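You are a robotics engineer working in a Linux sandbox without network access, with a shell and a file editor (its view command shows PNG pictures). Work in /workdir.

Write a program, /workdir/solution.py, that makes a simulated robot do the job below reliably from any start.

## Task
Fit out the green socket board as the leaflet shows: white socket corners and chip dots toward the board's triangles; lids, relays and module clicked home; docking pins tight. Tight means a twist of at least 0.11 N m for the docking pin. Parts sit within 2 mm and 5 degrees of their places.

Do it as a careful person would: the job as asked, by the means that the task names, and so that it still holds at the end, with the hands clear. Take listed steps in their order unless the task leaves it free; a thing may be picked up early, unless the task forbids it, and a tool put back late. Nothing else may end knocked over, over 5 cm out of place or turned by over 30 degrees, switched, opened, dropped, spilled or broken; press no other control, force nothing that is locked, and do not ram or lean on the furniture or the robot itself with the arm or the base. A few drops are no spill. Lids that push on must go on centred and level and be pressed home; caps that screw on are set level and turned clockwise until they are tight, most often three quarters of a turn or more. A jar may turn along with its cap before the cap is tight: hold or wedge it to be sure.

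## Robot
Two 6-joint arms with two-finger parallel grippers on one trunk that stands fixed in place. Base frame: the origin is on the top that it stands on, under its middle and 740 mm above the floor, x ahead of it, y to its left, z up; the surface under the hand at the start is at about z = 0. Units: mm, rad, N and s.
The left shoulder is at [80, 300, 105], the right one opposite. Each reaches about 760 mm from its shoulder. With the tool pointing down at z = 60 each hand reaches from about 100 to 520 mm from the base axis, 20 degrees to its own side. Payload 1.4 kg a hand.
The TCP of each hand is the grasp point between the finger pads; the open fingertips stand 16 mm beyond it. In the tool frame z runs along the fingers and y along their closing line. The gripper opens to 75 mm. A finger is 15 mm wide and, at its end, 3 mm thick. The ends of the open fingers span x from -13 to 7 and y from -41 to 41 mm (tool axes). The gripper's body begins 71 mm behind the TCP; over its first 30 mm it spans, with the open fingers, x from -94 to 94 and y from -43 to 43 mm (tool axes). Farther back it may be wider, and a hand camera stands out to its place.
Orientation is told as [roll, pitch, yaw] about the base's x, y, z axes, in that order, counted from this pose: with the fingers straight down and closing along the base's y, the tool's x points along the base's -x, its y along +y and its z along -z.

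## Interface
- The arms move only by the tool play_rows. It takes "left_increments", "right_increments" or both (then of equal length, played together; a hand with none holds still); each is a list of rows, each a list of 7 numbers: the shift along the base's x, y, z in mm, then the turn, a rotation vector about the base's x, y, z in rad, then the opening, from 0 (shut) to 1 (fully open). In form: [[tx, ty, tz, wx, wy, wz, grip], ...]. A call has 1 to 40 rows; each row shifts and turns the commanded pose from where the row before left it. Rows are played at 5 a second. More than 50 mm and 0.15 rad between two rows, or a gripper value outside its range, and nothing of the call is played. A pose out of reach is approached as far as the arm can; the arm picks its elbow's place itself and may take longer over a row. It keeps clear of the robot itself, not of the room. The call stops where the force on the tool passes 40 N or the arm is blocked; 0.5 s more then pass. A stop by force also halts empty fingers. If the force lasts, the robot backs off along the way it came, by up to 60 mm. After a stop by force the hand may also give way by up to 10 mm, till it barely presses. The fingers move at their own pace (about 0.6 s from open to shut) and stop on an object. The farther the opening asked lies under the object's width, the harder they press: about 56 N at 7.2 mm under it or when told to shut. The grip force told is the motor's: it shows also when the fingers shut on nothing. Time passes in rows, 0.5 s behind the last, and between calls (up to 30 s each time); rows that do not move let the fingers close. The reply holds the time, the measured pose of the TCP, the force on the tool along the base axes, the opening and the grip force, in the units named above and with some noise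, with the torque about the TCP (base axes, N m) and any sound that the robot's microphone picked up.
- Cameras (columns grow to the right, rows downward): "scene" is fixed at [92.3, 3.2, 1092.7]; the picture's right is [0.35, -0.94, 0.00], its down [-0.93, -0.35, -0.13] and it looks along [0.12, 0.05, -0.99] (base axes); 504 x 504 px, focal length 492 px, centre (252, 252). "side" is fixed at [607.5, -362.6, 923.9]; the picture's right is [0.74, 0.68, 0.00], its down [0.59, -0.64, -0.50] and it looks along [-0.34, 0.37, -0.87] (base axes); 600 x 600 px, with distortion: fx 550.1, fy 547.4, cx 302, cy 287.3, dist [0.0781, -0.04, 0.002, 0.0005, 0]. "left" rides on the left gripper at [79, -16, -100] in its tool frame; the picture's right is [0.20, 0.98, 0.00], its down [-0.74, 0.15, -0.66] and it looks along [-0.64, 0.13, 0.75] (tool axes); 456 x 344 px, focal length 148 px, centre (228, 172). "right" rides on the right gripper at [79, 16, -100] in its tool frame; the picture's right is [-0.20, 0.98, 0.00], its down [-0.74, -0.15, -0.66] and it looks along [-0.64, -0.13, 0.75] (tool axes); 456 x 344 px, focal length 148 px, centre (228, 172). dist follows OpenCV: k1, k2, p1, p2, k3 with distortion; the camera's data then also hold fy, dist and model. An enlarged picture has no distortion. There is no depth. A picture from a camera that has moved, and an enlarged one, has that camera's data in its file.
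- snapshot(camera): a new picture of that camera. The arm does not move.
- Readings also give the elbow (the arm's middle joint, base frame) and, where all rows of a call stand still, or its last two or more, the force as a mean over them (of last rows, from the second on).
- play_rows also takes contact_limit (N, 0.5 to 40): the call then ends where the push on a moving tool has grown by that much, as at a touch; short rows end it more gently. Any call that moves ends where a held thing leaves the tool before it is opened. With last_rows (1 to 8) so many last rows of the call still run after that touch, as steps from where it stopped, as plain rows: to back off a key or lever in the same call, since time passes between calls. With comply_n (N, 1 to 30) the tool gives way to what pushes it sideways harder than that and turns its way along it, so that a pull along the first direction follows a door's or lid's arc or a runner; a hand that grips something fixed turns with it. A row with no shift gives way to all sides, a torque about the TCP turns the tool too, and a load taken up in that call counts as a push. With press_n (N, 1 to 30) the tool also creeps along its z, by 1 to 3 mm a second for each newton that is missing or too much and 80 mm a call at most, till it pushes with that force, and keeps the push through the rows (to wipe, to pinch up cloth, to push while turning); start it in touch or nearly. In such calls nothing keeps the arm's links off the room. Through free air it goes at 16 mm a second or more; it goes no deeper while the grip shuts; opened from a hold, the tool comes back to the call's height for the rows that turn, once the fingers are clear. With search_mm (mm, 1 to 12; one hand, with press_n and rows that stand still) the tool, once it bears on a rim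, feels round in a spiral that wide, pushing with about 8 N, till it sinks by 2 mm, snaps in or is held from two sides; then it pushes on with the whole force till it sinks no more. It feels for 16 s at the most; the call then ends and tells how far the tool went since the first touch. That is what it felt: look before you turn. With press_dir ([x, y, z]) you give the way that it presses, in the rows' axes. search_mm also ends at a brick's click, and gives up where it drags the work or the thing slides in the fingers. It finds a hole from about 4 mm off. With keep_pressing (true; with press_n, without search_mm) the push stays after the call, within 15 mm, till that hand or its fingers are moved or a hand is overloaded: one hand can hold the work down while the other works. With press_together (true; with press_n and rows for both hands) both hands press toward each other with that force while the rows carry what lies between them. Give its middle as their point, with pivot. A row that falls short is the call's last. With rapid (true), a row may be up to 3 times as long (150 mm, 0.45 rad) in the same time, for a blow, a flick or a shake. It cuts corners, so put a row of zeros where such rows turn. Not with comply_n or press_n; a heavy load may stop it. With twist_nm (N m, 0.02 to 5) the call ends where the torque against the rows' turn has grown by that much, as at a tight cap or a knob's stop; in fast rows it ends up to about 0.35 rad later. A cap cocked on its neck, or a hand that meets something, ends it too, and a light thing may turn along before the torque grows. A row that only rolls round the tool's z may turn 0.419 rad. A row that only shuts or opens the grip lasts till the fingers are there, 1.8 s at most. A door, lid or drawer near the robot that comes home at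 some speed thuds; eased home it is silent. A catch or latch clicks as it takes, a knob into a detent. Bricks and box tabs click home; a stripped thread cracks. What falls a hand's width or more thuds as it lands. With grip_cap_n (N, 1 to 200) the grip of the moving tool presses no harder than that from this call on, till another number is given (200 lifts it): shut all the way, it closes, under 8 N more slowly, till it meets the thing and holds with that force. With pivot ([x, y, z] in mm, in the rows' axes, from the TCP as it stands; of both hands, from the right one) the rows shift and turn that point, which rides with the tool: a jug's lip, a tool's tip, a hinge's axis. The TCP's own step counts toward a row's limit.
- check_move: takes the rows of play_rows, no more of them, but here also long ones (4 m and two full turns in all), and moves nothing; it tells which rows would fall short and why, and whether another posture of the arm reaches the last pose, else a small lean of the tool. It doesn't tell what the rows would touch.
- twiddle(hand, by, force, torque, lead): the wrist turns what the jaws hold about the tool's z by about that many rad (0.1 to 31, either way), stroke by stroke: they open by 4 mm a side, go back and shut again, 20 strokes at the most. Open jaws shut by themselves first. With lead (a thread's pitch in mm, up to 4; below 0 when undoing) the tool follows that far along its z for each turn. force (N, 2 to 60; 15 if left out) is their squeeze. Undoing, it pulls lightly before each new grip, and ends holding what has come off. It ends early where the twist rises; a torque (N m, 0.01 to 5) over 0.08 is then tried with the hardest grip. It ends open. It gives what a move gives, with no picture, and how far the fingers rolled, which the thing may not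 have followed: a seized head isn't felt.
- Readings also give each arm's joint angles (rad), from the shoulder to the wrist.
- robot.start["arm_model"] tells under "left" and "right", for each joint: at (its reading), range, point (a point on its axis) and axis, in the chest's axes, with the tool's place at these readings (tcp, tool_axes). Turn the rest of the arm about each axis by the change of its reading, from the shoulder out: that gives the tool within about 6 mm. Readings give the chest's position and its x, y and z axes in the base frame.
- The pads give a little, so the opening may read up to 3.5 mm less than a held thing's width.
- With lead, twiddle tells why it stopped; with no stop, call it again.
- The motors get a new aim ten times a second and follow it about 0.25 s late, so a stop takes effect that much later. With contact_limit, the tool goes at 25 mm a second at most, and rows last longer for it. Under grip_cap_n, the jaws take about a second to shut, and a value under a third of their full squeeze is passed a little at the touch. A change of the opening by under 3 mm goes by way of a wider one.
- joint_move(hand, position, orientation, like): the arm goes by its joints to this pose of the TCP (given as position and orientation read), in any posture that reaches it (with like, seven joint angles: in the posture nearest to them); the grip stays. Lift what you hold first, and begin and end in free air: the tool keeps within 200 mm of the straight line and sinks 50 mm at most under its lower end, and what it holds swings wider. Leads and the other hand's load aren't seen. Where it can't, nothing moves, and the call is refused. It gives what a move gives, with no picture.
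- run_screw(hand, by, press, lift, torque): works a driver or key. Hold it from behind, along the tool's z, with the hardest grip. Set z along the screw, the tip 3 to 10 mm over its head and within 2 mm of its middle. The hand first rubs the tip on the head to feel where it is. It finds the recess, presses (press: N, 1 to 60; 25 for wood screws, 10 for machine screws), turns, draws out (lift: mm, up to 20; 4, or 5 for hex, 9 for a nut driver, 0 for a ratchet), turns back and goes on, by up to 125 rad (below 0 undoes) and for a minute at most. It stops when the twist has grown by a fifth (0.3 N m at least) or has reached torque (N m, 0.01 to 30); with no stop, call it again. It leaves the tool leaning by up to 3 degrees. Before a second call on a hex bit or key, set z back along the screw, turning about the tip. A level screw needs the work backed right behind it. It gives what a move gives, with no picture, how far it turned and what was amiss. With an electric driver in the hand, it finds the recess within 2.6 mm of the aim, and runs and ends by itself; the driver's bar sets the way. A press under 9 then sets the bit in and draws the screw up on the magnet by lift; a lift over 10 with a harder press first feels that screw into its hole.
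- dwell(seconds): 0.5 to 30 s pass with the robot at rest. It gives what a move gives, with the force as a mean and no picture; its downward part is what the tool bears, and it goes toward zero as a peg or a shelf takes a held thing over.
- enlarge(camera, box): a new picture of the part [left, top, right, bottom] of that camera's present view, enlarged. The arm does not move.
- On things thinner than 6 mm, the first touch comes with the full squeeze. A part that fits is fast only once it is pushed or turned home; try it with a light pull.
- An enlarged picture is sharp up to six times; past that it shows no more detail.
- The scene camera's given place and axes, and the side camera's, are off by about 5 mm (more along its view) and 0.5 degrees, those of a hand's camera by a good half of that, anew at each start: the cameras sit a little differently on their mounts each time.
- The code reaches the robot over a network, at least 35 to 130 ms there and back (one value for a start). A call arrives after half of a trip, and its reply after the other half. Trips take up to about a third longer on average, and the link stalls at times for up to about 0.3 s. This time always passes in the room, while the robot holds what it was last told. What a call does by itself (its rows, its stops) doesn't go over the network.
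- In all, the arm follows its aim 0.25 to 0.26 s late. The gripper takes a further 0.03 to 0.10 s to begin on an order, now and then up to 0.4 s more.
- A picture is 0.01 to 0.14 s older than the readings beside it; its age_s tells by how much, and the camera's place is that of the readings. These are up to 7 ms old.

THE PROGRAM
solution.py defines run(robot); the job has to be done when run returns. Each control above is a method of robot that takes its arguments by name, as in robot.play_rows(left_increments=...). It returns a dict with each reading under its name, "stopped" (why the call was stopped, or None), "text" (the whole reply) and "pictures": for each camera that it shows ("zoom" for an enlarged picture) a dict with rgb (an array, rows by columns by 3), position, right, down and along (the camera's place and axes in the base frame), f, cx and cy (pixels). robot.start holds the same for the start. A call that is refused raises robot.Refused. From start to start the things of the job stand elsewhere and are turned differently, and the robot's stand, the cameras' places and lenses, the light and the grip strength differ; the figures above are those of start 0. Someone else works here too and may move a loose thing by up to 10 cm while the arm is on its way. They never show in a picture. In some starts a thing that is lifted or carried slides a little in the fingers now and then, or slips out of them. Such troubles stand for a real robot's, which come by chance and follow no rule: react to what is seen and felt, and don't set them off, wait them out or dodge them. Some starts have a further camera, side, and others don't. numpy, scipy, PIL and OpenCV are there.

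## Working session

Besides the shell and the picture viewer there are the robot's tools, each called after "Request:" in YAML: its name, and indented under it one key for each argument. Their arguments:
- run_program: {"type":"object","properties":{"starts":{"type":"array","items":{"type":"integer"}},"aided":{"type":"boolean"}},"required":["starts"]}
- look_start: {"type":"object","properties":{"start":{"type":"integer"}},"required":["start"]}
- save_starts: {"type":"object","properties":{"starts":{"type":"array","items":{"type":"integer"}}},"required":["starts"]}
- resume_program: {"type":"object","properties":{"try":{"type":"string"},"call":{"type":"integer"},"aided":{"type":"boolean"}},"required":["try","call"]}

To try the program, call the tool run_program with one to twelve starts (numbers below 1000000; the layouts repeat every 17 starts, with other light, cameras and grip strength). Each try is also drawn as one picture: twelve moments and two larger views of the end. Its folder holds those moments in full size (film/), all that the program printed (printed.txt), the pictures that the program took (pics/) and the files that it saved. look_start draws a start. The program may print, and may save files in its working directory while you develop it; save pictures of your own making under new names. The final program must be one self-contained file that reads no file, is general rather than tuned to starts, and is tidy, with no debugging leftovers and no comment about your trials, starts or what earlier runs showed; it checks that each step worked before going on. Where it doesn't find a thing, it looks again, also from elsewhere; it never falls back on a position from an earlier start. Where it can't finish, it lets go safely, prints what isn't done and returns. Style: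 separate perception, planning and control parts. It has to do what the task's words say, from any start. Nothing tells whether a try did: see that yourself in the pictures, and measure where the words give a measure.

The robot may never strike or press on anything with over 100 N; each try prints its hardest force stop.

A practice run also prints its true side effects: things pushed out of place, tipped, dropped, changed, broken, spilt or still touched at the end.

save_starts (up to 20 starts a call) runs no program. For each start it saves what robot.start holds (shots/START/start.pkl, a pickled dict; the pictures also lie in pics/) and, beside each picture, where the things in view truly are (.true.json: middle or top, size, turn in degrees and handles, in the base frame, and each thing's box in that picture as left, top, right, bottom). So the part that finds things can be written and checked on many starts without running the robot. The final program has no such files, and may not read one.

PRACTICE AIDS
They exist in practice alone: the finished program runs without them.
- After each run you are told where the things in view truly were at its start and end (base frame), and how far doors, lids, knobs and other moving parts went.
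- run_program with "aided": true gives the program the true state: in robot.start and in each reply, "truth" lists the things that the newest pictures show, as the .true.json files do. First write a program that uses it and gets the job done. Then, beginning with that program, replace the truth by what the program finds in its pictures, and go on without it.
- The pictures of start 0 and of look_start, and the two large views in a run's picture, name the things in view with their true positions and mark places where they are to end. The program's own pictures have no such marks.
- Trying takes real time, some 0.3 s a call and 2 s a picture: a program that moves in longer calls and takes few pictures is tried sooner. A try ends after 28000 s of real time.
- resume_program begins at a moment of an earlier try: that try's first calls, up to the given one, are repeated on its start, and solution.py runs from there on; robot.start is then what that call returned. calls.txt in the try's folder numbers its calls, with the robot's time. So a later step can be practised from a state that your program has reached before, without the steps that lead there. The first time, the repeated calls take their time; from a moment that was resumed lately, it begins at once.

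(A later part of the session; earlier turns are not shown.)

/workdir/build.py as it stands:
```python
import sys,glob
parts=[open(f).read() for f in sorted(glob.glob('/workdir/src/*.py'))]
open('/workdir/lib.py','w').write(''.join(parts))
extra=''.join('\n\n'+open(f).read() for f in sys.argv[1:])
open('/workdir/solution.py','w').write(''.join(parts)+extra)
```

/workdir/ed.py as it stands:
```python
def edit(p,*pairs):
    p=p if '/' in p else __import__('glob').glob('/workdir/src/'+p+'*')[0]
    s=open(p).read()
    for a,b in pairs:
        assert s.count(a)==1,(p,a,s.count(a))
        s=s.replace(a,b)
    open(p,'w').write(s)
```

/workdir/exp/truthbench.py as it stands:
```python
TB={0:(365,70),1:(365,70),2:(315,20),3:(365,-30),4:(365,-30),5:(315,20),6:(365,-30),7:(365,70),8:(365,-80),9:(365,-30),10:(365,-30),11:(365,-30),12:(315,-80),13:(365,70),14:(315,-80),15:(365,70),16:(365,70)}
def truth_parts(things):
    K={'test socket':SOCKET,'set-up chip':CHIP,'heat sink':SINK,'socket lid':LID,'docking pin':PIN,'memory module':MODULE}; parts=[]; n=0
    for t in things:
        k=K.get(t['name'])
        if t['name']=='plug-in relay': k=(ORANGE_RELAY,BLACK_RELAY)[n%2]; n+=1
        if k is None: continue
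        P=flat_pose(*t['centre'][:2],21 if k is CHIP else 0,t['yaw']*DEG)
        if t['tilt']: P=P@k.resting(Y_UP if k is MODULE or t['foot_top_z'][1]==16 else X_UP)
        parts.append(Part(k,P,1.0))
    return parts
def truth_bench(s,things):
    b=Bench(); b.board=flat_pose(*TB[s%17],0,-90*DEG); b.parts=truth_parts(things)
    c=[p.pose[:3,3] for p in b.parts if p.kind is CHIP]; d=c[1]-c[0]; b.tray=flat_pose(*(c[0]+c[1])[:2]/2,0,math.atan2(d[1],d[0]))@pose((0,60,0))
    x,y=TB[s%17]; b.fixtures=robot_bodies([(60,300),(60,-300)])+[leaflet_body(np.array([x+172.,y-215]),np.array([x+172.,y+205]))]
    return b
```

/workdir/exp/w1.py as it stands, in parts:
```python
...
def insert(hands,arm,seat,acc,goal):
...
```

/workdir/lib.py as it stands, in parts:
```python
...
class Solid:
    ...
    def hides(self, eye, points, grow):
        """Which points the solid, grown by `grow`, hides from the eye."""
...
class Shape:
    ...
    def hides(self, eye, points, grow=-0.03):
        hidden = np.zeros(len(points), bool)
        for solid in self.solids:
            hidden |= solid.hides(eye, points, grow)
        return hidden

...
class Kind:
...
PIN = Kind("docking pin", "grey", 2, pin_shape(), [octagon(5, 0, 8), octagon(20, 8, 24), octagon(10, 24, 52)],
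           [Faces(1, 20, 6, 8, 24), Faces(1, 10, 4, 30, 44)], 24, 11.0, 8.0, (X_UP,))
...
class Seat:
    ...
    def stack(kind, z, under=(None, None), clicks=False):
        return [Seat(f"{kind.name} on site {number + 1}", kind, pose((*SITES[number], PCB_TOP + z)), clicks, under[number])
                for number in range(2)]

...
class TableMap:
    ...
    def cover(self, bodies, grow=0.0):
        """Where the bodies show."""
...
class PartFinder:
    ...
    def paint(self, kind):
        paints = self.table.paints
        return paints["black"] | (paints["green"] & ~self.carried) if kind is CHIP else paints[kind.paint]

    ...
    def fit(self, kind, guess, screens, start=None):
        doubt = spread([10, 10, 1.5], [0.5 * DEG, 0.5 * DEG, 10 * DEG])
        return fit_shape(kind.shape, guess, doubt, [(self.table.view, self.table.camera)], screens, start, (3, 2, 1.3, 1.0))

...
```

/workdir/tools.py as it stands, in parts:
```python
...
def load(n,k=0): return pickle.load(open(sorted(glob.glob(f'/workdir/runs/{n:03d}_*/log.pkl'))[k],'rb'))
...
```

View /tmp/s.png

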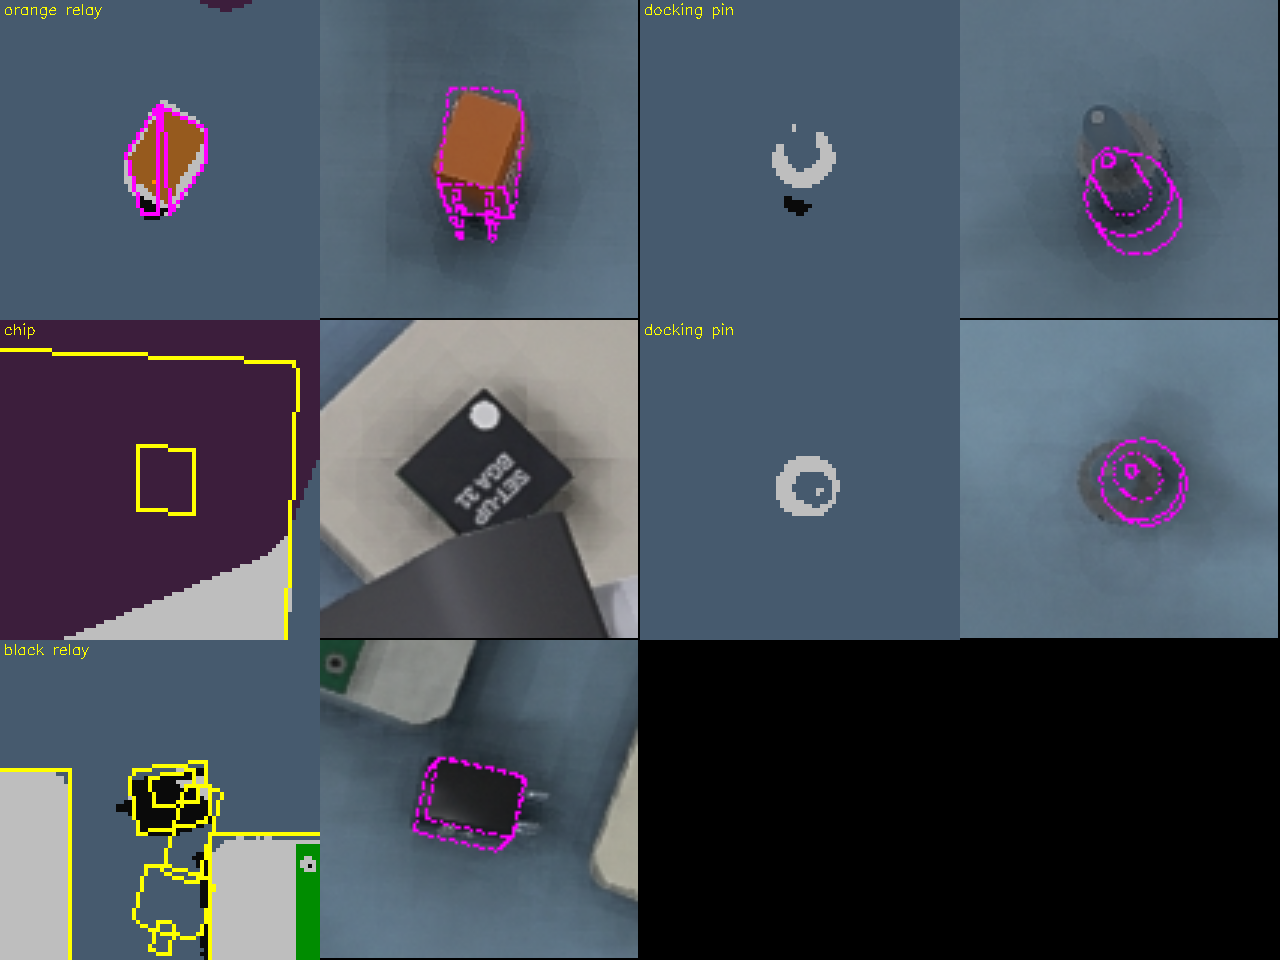

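```bash
cd /workdir && python3 - <<'E'
import sys; sys.path.insert(0,'/workdir')
from ed import edit
edit('20_',('''    @cached_property
    def _fields(self):
''','''    @cached_property
    def edge_fields(self):
        """Half-size maps of edge strength by direction, with a border: 16 that rise in brightness, then 8 of either sign."""
'''),('''        return np.array([cv2.GaussianBlur(layer, (0, 0), 0.8) for layer in signed + either])

    def edge_fields(self, border):
        """Half-size maps of edge strength by direction: 16 that rise in brightness, then 8 of either sign."""
        return np.pad(self._fields, ((0, 0), (border, border + 1), (border, border + 1)), constant_values=0.05)
''','''        return [np.pad(cv2.GaussianBlur(layer, (0, 0), 0.8), self.BORDER, constant_values=0.05) for layer in signed + either]
'''),('''reads it."""

''','''reads it."""

    BORDER = 84

'''))
edit('30_',('''    radius = int(min(reach / pixel, 160) / 2) + 1
    fields = view.edge_fields(radius)
''','''    radius = min(int(reach / pixel / 2) + 1, view.BORDER - 2)
'''),('''np.round((outline.pixels - 0.5) / 2).astype(int).T''','''np.round((outline.pixels - 0.5) / 2).astype(int).T + view.BORDER - radius'''),
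('fields[k, v:v','view.edge_fields[k][v:v'))
edit('25_',('''        start = self.planes[:, :3] @ eye + self.planes[:, 3] - grow
        slope = (points - eye) @ self.planes[:, :3].T + 1e-9
        crossing = -start / slope
        enter = np.where(slope < 0, crossing, 0).max(1)
        leave = np.where(slope > 0, crossing, 1).min(1)
        return enter < np.minimum(leave, 1)
''','''        return rays_meet(self.planes[:, None], eye, points, grow)


def rays_meet(planes, eye, points, grow):
    """Which rays from the eye to the points meet a solid; `planes` holds the faces by rows and the solids by columns."""
    start = planes[..., :3] @ eye + planes[..., 3] - grow
    slope = planes[..., :3] @ (points - eye).T + 1e-9
    crossing = -start[..., None] / slope
    enter = np.where(slope < 0, crossing, 0).max(0)
    leave = np.where(slope > 0, crossing, 1).min(0)
    return (enter < np.minimum(leave, 1)).any(0)
'''),('''        hidden = np.zeros(len(points), bool)
        for solid in self.solids:
            hidden |= solid.hides(eye, points, grow)
        return hidden
''','''        return np.any([rays_meet(planes, eye, points, grow) for planes in self.groups], 0)
'''),('''        self.corners = np.concatenate([solid.corners for solid in self.solids])
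''','''        self.corners = np.concatenate([solid.corners for solid in self.solids])
        self.groups = [np.stack([solid.planes for solid in self.solids if len(solid.planes) == count], 1)
                       for count in {len(solid.planes) for solid in self.solids}]
'''))
edit('35_',('''    @cached_property
    def middle''','''    @cached_property
    def core(self):
        return max(self.hull, key=lambda solid: np.ptp(solid.corners, axis=0).prod())

    @cached_property
    def middle'''),('''Kind(f"{paint} relay", paint, 2''','''Kind(f"{paint} relay", paint, 2'''))
edit('45_',('''        self.paints["brown"] |= self.paints["orange"]''','''        self.paints["brown"] = self.paints["orange"] = self.paints["brown"] | self.paints["orange"]'''))
edit('47_',('''        filled = paint[inside & free].sum() / ((inside & free).sum() + 20)
''','''        core = self.table.cover([(kind.core, fit.pose, 0.0)]) & free
        filled = paint[core].sum() / (core.sum() + 10)
'''),('''            starts.setdefault(up, []).extend((match, guess, start) for match, start in slid)
''','''            starts.setdefault(up, [(1.0, guess, guess)] * (kind is PIN)).extend((match, guess, start) for match, start in slid)
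'''))
E
python3 build.py && (./py exp/s1.py 8 11 13 0 4 5 6 7 > /tmp/a.txt 2>&1 & ./py exp/s1.py 1 2 3 16 9 10 12 14 15 > /tmp/b.txt 2>&1; wait); cat /tmp/a.txt /tmp/b.txt | sed 's/np.float64//g; s/leaf (array([^)]*), //' | cut -c1-300
```

```text
8 2+16s 421) tray ((2.0), (0.83)) 10 ['MISS docking pin [ 475. -298.   26.]', 'MISS black relay [ 124. -335.    8.]', 'module d3.5 sameTrue yaw0', 'FALSE docking pin [484.  79.  10.] [0.2  0.39]']
11 3+14s 419) tray ((1.2), (0.92)) 31 ['MISS chip [ 217. -228.   23.]', 'MISS chip [ 214. -300.   23.]']
13 2+11s 421) tray ((1.5), (0.84)) 29 ['docking pin d4.8 sameTrue yaw0']
0 2+11s 421) tray ((0.9), (0.78)) 19 ['heat sink d6.1 sameTrue yaw-0']
4 3+16s 421) tray ((0.8), (0.75)) 12 []
5 2+10s 421) tray ((0.7), (0.75)) 43 []
6 28+15s 422) tray ((1.7), (0.82)) 33 []
7 2+10s 421) tray ((1.1), (0.9)) 22 []
lid score [0.56 0.6  0.63] support [0.72 0.8 ] rejected [(-0.08, 11.0, 327.0, 395.0, 18.0), (-0.07, 8.0, 333.0, 346.0, 18.0), (-0.04, 6.0, 327.0, 398.0, 18.0)]
orange relay score [0.46 0.48 0.54] support [0.67 0.72] rejected [(0.15, 7.0, 273.0, 300.0, 8.0), (0.15, 13.0, 189.0, 38.0, 8.0), (0.18, 11.0, 225.0, 349.0, 0.0)]
socket score [0.32 0.35 0.54] support [0.69 0.73] rejected [(0.04, 7.0, 252.0, 73.0, 0.0), (0.05, 8.0, 265.0, -221.0, 17.0), (0.09, 6.0, 218.0, -310.0, 0.0)]
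module score [0.39 0.44 0.51] support [0.64 0.75] rejected []
chip score [0.48 0.49 0.51] support [0.73 0.81] rejected [(0.25, 11.0, 499.0, -105.0, 0.0), (0.33, 6.0, 384.0, -372.0, 0.0), (0.33, 11.0, 452.0, -370.0, 0.0)]
black relay score [0.32 0.38 0.47] support [0.57 0.7 ] rejected [(0.13, 11.0, 466.0, 209.0, 11.0), (0.14, 7.0, 498.0, 136.0, 11.0), (0.45, 8.0, 443.0, 54.0, 0.0)]
heat sink score [0.35 0.56 0.64] support [0.64 0.74] rejected [(0.22, 4.0, 450.0, 171.0, 16.0), (0.24, 4.0, 548.0, 488.0, 16.0), (0.25, 4.0, 416.0, -137.0, 16.0)]
docking pin score [0.2  0.25 0.29] support [0.39 0.64] rejected [(0.33, 4.0, 558.0, 475.0, 10.0), (0.33, 4.0, 558.0, 475.0, 10.0), (0.35, 5.0, 259.0, 423.0, 0.0)]
1 3+20s 422) tray ((0.5), (0.9)) 31 ['heat sink d6.4 sameFalse yaw-0']
2 2+7s 420) tray ((1.8), (0.9)) 26 ['MISS socket [174. 380.   8.]']
3 2+7s 421) tray ((1.3), (0.9)) 9 ['MISS lid [256. 324.   9.]', 'MISS docking pin [ 232. -284.   26.]', 'FALSE lid [269. 322.   9.] [0.13 0.29]', 'FALSE docking pin [ 494. -252.   10.] [0.44 0.53]']
16 2+11s 421) tray ((0.4), (0.77)) 12 ['docking pin d5.5 sameTrue yaw0']
9 2+11s 422) tray ((1.1), (0.87)) 3 []
10 2+9s 422) tray ((1.4), (0.82)) 15 []
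12 2+8s 421) tray ((1.7), (0.89)) 28 ['heat sink d3.0 sameFalse yaw1']bash:  4152 Killed                     ./py exp/s1.py 1 2 3 16 9 10 12 14 15 > /tmp/b.txt 2>&1
```

```bash
cd /workdir && cat exp/k1.py exp/k2.py | cut -c1-260; tail -c 1500 runs/017_start8/printed.txt; tail -c 600 runs/018_start8/printed.txt; ls exp; cat exp/plan2.py
```

```text
from tools import *
import collections,re
L=load(18); K=KIN['right']; R=collections.defaultdict(list)
print(collections.Counter(x for d in L['D'] for x in re.findall(r'row \d+: ([^;]*);',d['text'])))
for d in L['D']:
    b=[x for x in d['bad'] if x>=0]; q=d['qs'][b[0]-1 if b and b[0]>0 else 0 if b else -1]; T=K.chain(q)[0]
    v=T[0,3] if d['key'][0]=='y' else np.linalg.norm(T[:2,3]-K.base)
    R[d['key'][:-1] if d['key'][0]=='y' else d['key'][:1]].append((d['key'],'%.0f%s'%(v,'!' if b and b[0]==0 else '' if b else '*')))
for k,v in R.items():
    if k[0]=='y': continue
    G=collections.defaultdict(list)
    for key,x in v: G[key[1:3]].append(x)
    print(k,' | '.join(f'{a},{b}: '+' '.join(x) for (a,b),x in G.items()))
print([ (k[1:],[x for _,x in v]) for k,v in R.items() if k[0]=='y'])
print(L['D'][0]['text'])
from tools import *
ims=[]
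for d in load(19):
    v=View(d['pic']); f=search_shape(finger_shape(d['w']),d['T'],spread(15,3*DEG),v,v.frame,30,yaws=np.array([-4,-2,0,2,4])*DEG,tries=3); print(f.support)
    im=cv2.resize((255*(v.rgb/255)**.55).astype(np.uint8),None,fx=1.5,fy=1.5)
    for s in hand_at('right',d['w']).solids:
        for a,b in s.sides[:,:2]:
            u=(v.project(transform(inverse(v.frame)@f.pose,s.corners[[a,b]]))*1.5).astype(int); cv2.line(im,tuple(map(int,u[0])),tuple(map(int,u[1])),(255,0,255),1)
    ims.append(im)
sheet(ims,n=2)
t the robot's body; short by 92.0 mm and 0.3
16 -90 -31 0.38 row 1 (row 1: the arm would meet the robot's body; short by 89.0 mm and 0.8
24 0 -20 0.43 row 1 (row 1: the arm would meet the robot's body; short by 97.0 mm and 0.3
24 20 -12 0.42 row 1 (row 1: the arm would meet the robot's body; short by 99.0 mm and 0.2
24 60 -24 0.36 row 1 (row 1: the arm would meet the robot's body; short by 69.0 mm and 0.1
24 90 -26 0.28 row 1 (row 1: the arm would meet the robot's body; short by 90.0 mm and 0.3
24 -90 -25 0.35 row 1 (row 1: the arm would meet the robot's body; short by 83.0 mm and 0.8
32 0 -17 0.39 row 1 (row 1: the arm would meet the robot's body; short by 89.0 mm and 0.3
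32 20 -10 0.38 row 1 (row 1: the arm would meet the robot's body; short by 86.0 mm and 0.2
32 60 -16 0.33 row 1 (row 1: the arm would meet the robot's body; short by 63.0 mm and 0.1
32 90 -13 0.26 row 1 (row 1: the arm would meet the robot's body; short by 84.0 mm and 0.3
32 -90 -16 0.31 row 1 (row 1: the arm would meet the robot's body; short by 76.0 mm and 0.7
40 0 -15 0.35 row 1 (row 1: the arm would meet the robot's body; short by 82.0 mm and 0.3
40 20 -20 0.35 row 1 (row 1: the arm would meet the robot's body; short by 70.0 mm and 0.2
40 60 -10 0.30 row 1 (row 1: the arm would meet the robot's body; short by 59.0 mm and 0.2
40 90 -6 0.23 row 1 (row 1: the arm would meet the robot's body; short by 81.0 mm and 0.4
40 -90 -6 0.27 row 1 (row 1: the arm would meet the robot's body; short by 68.0 mm and 0.6
[  60. -300.]
base0.py
cal.py
cal2.py
cal3.py
cal4.py
cal5.py
col.py
e1.py
e2.py
e3.py
e4.py
e5.py
e6.py
h.py
k1.py
k2.py
m_board.py
m_fing.py
m_parts.py
mv.py
mv2.py
mv3.py
mvb.py
plan1.py
plan2.py
s0.py
s1.py
truthbench.py
v1.py
w1.py
from tools import *
import collections
exec(open('exp/truthbench.py').read())
ims=[]
for s,xy in [(1,(512,-42)),(2,(463,-149)),(8,(248,-419)),(13,(612,-199)),(8,(124,-335)),(9,(595,-244))]:
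    b=truth_bench(s,truth(s)); M=[ArmModel(D0,x) for x in('left','right')]
    p=min(b.parts,key=lambda p:np.linalg.norm(p.middle[:2]-xy))
    order=[KINDS.index(q.kind) for q in b.parts]
    for st in leaflet_steps():
        if st[0].kind is p.kind: break
        for seat in st:
            q=[q for q in b.parts if q.kind is seat.kind and not q.mounted][0]; q.pose=b.board@seat.place; q.mounted=True
    cl=Clutter(b.bodies([p])); print(s,p.kind.name,p.middle.round(),'axes',p.pose[:2,:3].T.round(2).tolist())
    for m in M:
        C=collections.Counter(); best=(-9,)
        for g in grasps_of(p.kind,nearest_axis(p.pose[2,:3])):
            for pl in alike(p.kind,p.pose):
                T=pl@g.tool; mg=m.actual.margin(T)
                if mg<.07: C['reach']+=1; continue
                r=Mover(m,cl,g.width+4.4,tips_on_table=True).room(m.actual.solve(T),3)
                if r>best[0]: best=(round(r,1),g.width,T[:3,2].round(2),round(mg,2))
                C['room' if r<0 else 'ok' if access(m,cl,p.kind,pl,g,8) else 'clear']+=1
        print('   ',m.side,dict(C),best)
    L=survey_log(s); v=View(L[0 if xy[1]<-300 else 1]['pic']); ims.append(rectify(v,inverse(v.frame),xy[0]-110,xy[0]+110,xy[1]-110,xy[1]+110,5,2,50))
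sheet(ims)
```

```bash
cd /workdir && cat > /tmp/v.py <<'E'
from tools import *
L=load(18)
seen=set()
for d in L['D']:
    t=d['text']; k=(len(d['bad']),t[-60:-30])
    if len(seen)<4 and k[0] not in seen: seen.add(k[0]); print(d['key'],d['bad'],t[:700].replace('\n',' | '),'\n')
E
./py /tmp/v.py; grep -n -B3 -A8 check_move runs/018_start8/solution.py | tail -40 | cut -c1-240; cat runs/018_start8/calls.txt | tail -2 | cut -c1-300
```

```text
(-80, 0, 0, 0) [18, 19, 20, 21, 22, 23, 24, 25, 26, 27, 28, 29, 30, 31, 32, 33] right hand would fall short: row 20, 21, 22, 23, 24, 25, 26, 27, 28, 29, 30, 31, 32, 33, 34, 35 (row 20: the arm would meet the robot's body; short by 9.0 mm and 0.0 rad; no clear posture reaches the last pose from here) 

(-80, 0, 0, 50) [22, 23, 24, 25, 26, 27, 28, 29, 30, 31, 32, 33] right hand would fall short: row 24, 25, 26, 27, 28, 29, 30, 31, 32, 33, 34, 35 (row 24: the arm would meet the robot's body; short by 9.0 mm and 0.0 rad; no clear posture reaches the last pose from here) 

(-80, 0, 0, -50) [19, 20, 21, 22, 23, 24, 25, 26, 27, 28, 29, 30, 31, 32, 33] right hand would fall short: row 21, 22, 23, 24, 25, 26, 27, 28, 29, 30, 31, 32, 33, 34, 35 (row 21: the arm would meet the robot's body; short by 5.0 mm and 0.0 rad; no clear posture reaches the last pose from here) 

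(-80, 0, 0, -100) [17, 18, 19, 20, 21, 22, 23, 24, 25, 26, 27, 28, 29, 30, 31, 32, 33] right hand would fall short: row 19, 20, 21, 22, 23, 24, 25, 26, 27, 28, 29, 30, 31, 32, 33, 34, 35 (row 19: the arm would meet the robot's body; short by 4.0 mm and 0.0 rad; no clear posture reaches the last pose from here) 

1771-        qs=[q for q in qs[:n] if q is not None]
1772-        if not qs: return
1773-        via=[K.solve(Mover(arm.model,Clutter([]),30).leaned(pose((280,-300,150),TOOL_DOWN)))]
1774:        r=link.call('check_move',right_increments=arm.rows(via+qs)); t=r.get('right hand would fall short','')
1775-        bad=[int(x)-2 for x in re.findall(r'\d+',t.split('(')[0])]
1776-        D.append(dict(qs=qs,bad=bad,text=r['text']))
1777-    for h in (-80,-45,-20,0,30,60,80):
1778-      for lean,bank in ((0,0),(-25,0),(-45,0),(-65,0),(25,0),(0,30),(0,-30),(0,50),(0,-50)):
1779-        for roll in (0,50,-50,100,-100):
1780-            R=rotation(EZ*h*DEG)@rotation(-EY*lean*DEG)@rotation(EX*bank*DEG)@rotation(EZ*roll*DEG)@TOOL_DOWN
1781-            ray([pose([*(K.base+r*np.array([math.cos(h*DEG),math.sin(h*DEG)])),14],R) for r in range(300,30,-8)])
1782-            if D: D[-1].setdefault('key',(h,lean,bank,roll))
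396 34.4 s check_move
397 34.5 s check_move
```

```bash
cd /workdir && for n in 014; do tail -n 32 runs/${n}_start3/solution.py | cut -c1-330; cat runs/${n}_start3/printed.txt | tail -42 | cut -c1-210; done
```

```text
    f=fit_shape(kind.shape,g,spread([1,1,2],2*DEG),[(view,cam)],s2); keep('check',view,cam,[(kind.shape,f.pose,s2),(BOARD_SHAPE,b.pose,scr+bench.screens())])
    print('  check %.2f %.2f'%(f.support,b.support),dd(g,f.pose))
def pin_state(hands,arm,place,tag):
    bench=hands.bench; view,cam=arm.look(place[:3,3]+EZ*25,50); scr=[arm.fingers()]
    b=fit_board(bench.board,view,cam,scr+[(PIN.screen,shifted(place,EZ*3),2)],4); g=b.pose@inverse(bench.board)@place
    f=search_shape(PIN.shape,shifted(g,EZ*3),spread([.4,.4,4],[3*DEG,3*DEG,.1*DEG]),view,cam,4,scr+[(BOARD_SHAPE,b.pose,-.3)]); keep(tag,view,cam,[(PIN.shape,f.pose,scr),(BOARD_SHAPE,b.pose,scr)])
    print(f'  {tag} %.2f %.2f'%(f.support,b.support),'board',f1(g[:3,3]-place[:3,3]),'pin',f1(f.pose[:3,3]-g[:3,3]),f1(f.pose[:2,2]/DEG),'tool',f1(arm.pose[:3,3]-g[:3,3]))
    return g,f.pose
def roll_pose(goal,yaw,z): return pose(goal[:3,3]+EZ*z,rotation(EZ*yaw)@TOOL_DOWN)
def sweep(arm,goal,y0,y1,z0,z1,**o):
    n=math.ceil(abs(y1-y0)/.12); return arm.play(arm.rows([arm.model.actual.solve(roll_pose(goal,y,z)) for y,z in zip(np.linspace(y0,y1,n+1)[1:],np.linspace(z0,z1,n+1)[1:])]),**o)
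def tool_yaw(arm): return yaw_of(pose(axes=arm.pose[:3,:3]@TOOL_DOWN))


def run(robot):
    hands,S=load_state(robot,'/workdir/runs/013_start3/state71.pkl'); steps=leaflet_steps(); NCALL[0]=125
    seat=steps[0][1]; arm=hands.arms['right']; place=hands.bench.board@seat.place; up=27.5
    hi,lo=145*DEG-.2,-90*DEG+.2
    g,p=pin_state(hands,arm,place,'in'); goal=g
    for k in range(8):
        z=p[2,3]-g[2,3]+up; y0=tool_yaw(arm); Q=[]
        if k<5:
            r=sweep(arm,goal,y0,lo,z-1,z-2,twist_nm=0.2); Q.append(arm.reading('wrist_torque')[2])
        else:
            for y in np.arange(y0-.25,y0-2.6,-.25):
                r=sweep(arm,goal,y+.25,y,z-1,z-1); Q.append(arm.reading('wrist_torque')[2])
                if r.get('heard'): print('HEARD',r['heard'])
        status(arm,'turned to %.0f tq '%(tool_yaw(arm)/DEG)+f1(Q,2))
        arm.set_opening(30); g,p=pin_state(hands,arm,place,'open')
        z=p[2,3]-g[2,3]+up
        sweep(arm,goal,tool_yaw(arm),hi,z,z); arm.settle(roll_pose(g,hi,z))
        arm.set_opening(0,grip_cap_n=[20,20,20,20,20,35,200,200][k])
  in 0.69 0.66 board [-1.0 -0.5 0.3] pin [-0.1 0.4 1.3] [-0.4 1.0] tool [-0.3 0.5 27.8]
  turned to -78 tq [0.06]: F [6 3 2] w 18.7 g 16.4  
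  open 0.64 0.81 board [-1.3 -0.2 -0.5] pin [0.2 -0.1 0.7] [0.1 -1.5] tool [0.3 -0.2 27.6]
  turned to -78 tq [0.06]: F [4 1 4] w 18.7 g 16.1  
  open 0.64 0.82 board [-1.3 0.1 -0.4] pin [0.2 -0.4 0.2] [-0.0 -1.0] tool [0.2 -0.4 26.4]
  turned to -78 tq [0.04]: F [4 2 5] w 18.7 g 16.0  
  open 0.62 0.83 board [-1.6 0.4 -0.3] pin [0.2 -0.5 -0.1] [0.0 -0.5] tool [0.2 -0.2 26.5]
  turned to -77 tq [0.25]: F [6 3 1] w 18.9 g 18.2  
  open 0.61 0.82 board [-1.1 -0.3 -0.4] pin [0.3 -0.5 -0.2] [-0.2 -0.4] tool [0.3 -0.1 25.7]
  turned to -78 tq [0.15]: F [4 1 1] w 18.9 g 17.2  
  open 0.60 0.82 board [-0.9 -0.3 -0.1] pin [0.3 -0.5 -0.2] [-0.2 -0.4] tool [-0.1 0.3 26.3]
  turned to -9 tq [0.09 0.16 0.15 0.21 0.18 0.20 0.14 0.23 0.10 0.23]: F [-1 0 0] w 18.9 g 17.4  
  open 0.69 0.80 board [-0.9 -1.0 0.1] pin [0.2 0.0 -1.2] [2.3 -0.8] tool [-0.4 0.8 25.7]
  turned to -8 tq [0.20 0.42 0.23 0.41 0.25 0.42 0.19 0.43 0.21 0.44]: F [1 0 3] w 18.9 g 31.6  
  open 0.68 0.80 board [-1.0 -1.0 0.3] pin [0.2 0.0 -1.2] [2.3 -0.8] tool [-0.3 1.1 23.9]
  turned to -8 tq [0.33 0.61 0.41 0.71 0.46 0.68 0.39 0.69 0.40 0.65]: F [4 1 9] w 18.4 g 54.7  
  open 0.70 0.79 board [-0.8 -0.5 0.4] pin [0.1 -0.0 -1.2] [2.4 -0.8] tool [-2.2 0.8 21.8]
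```

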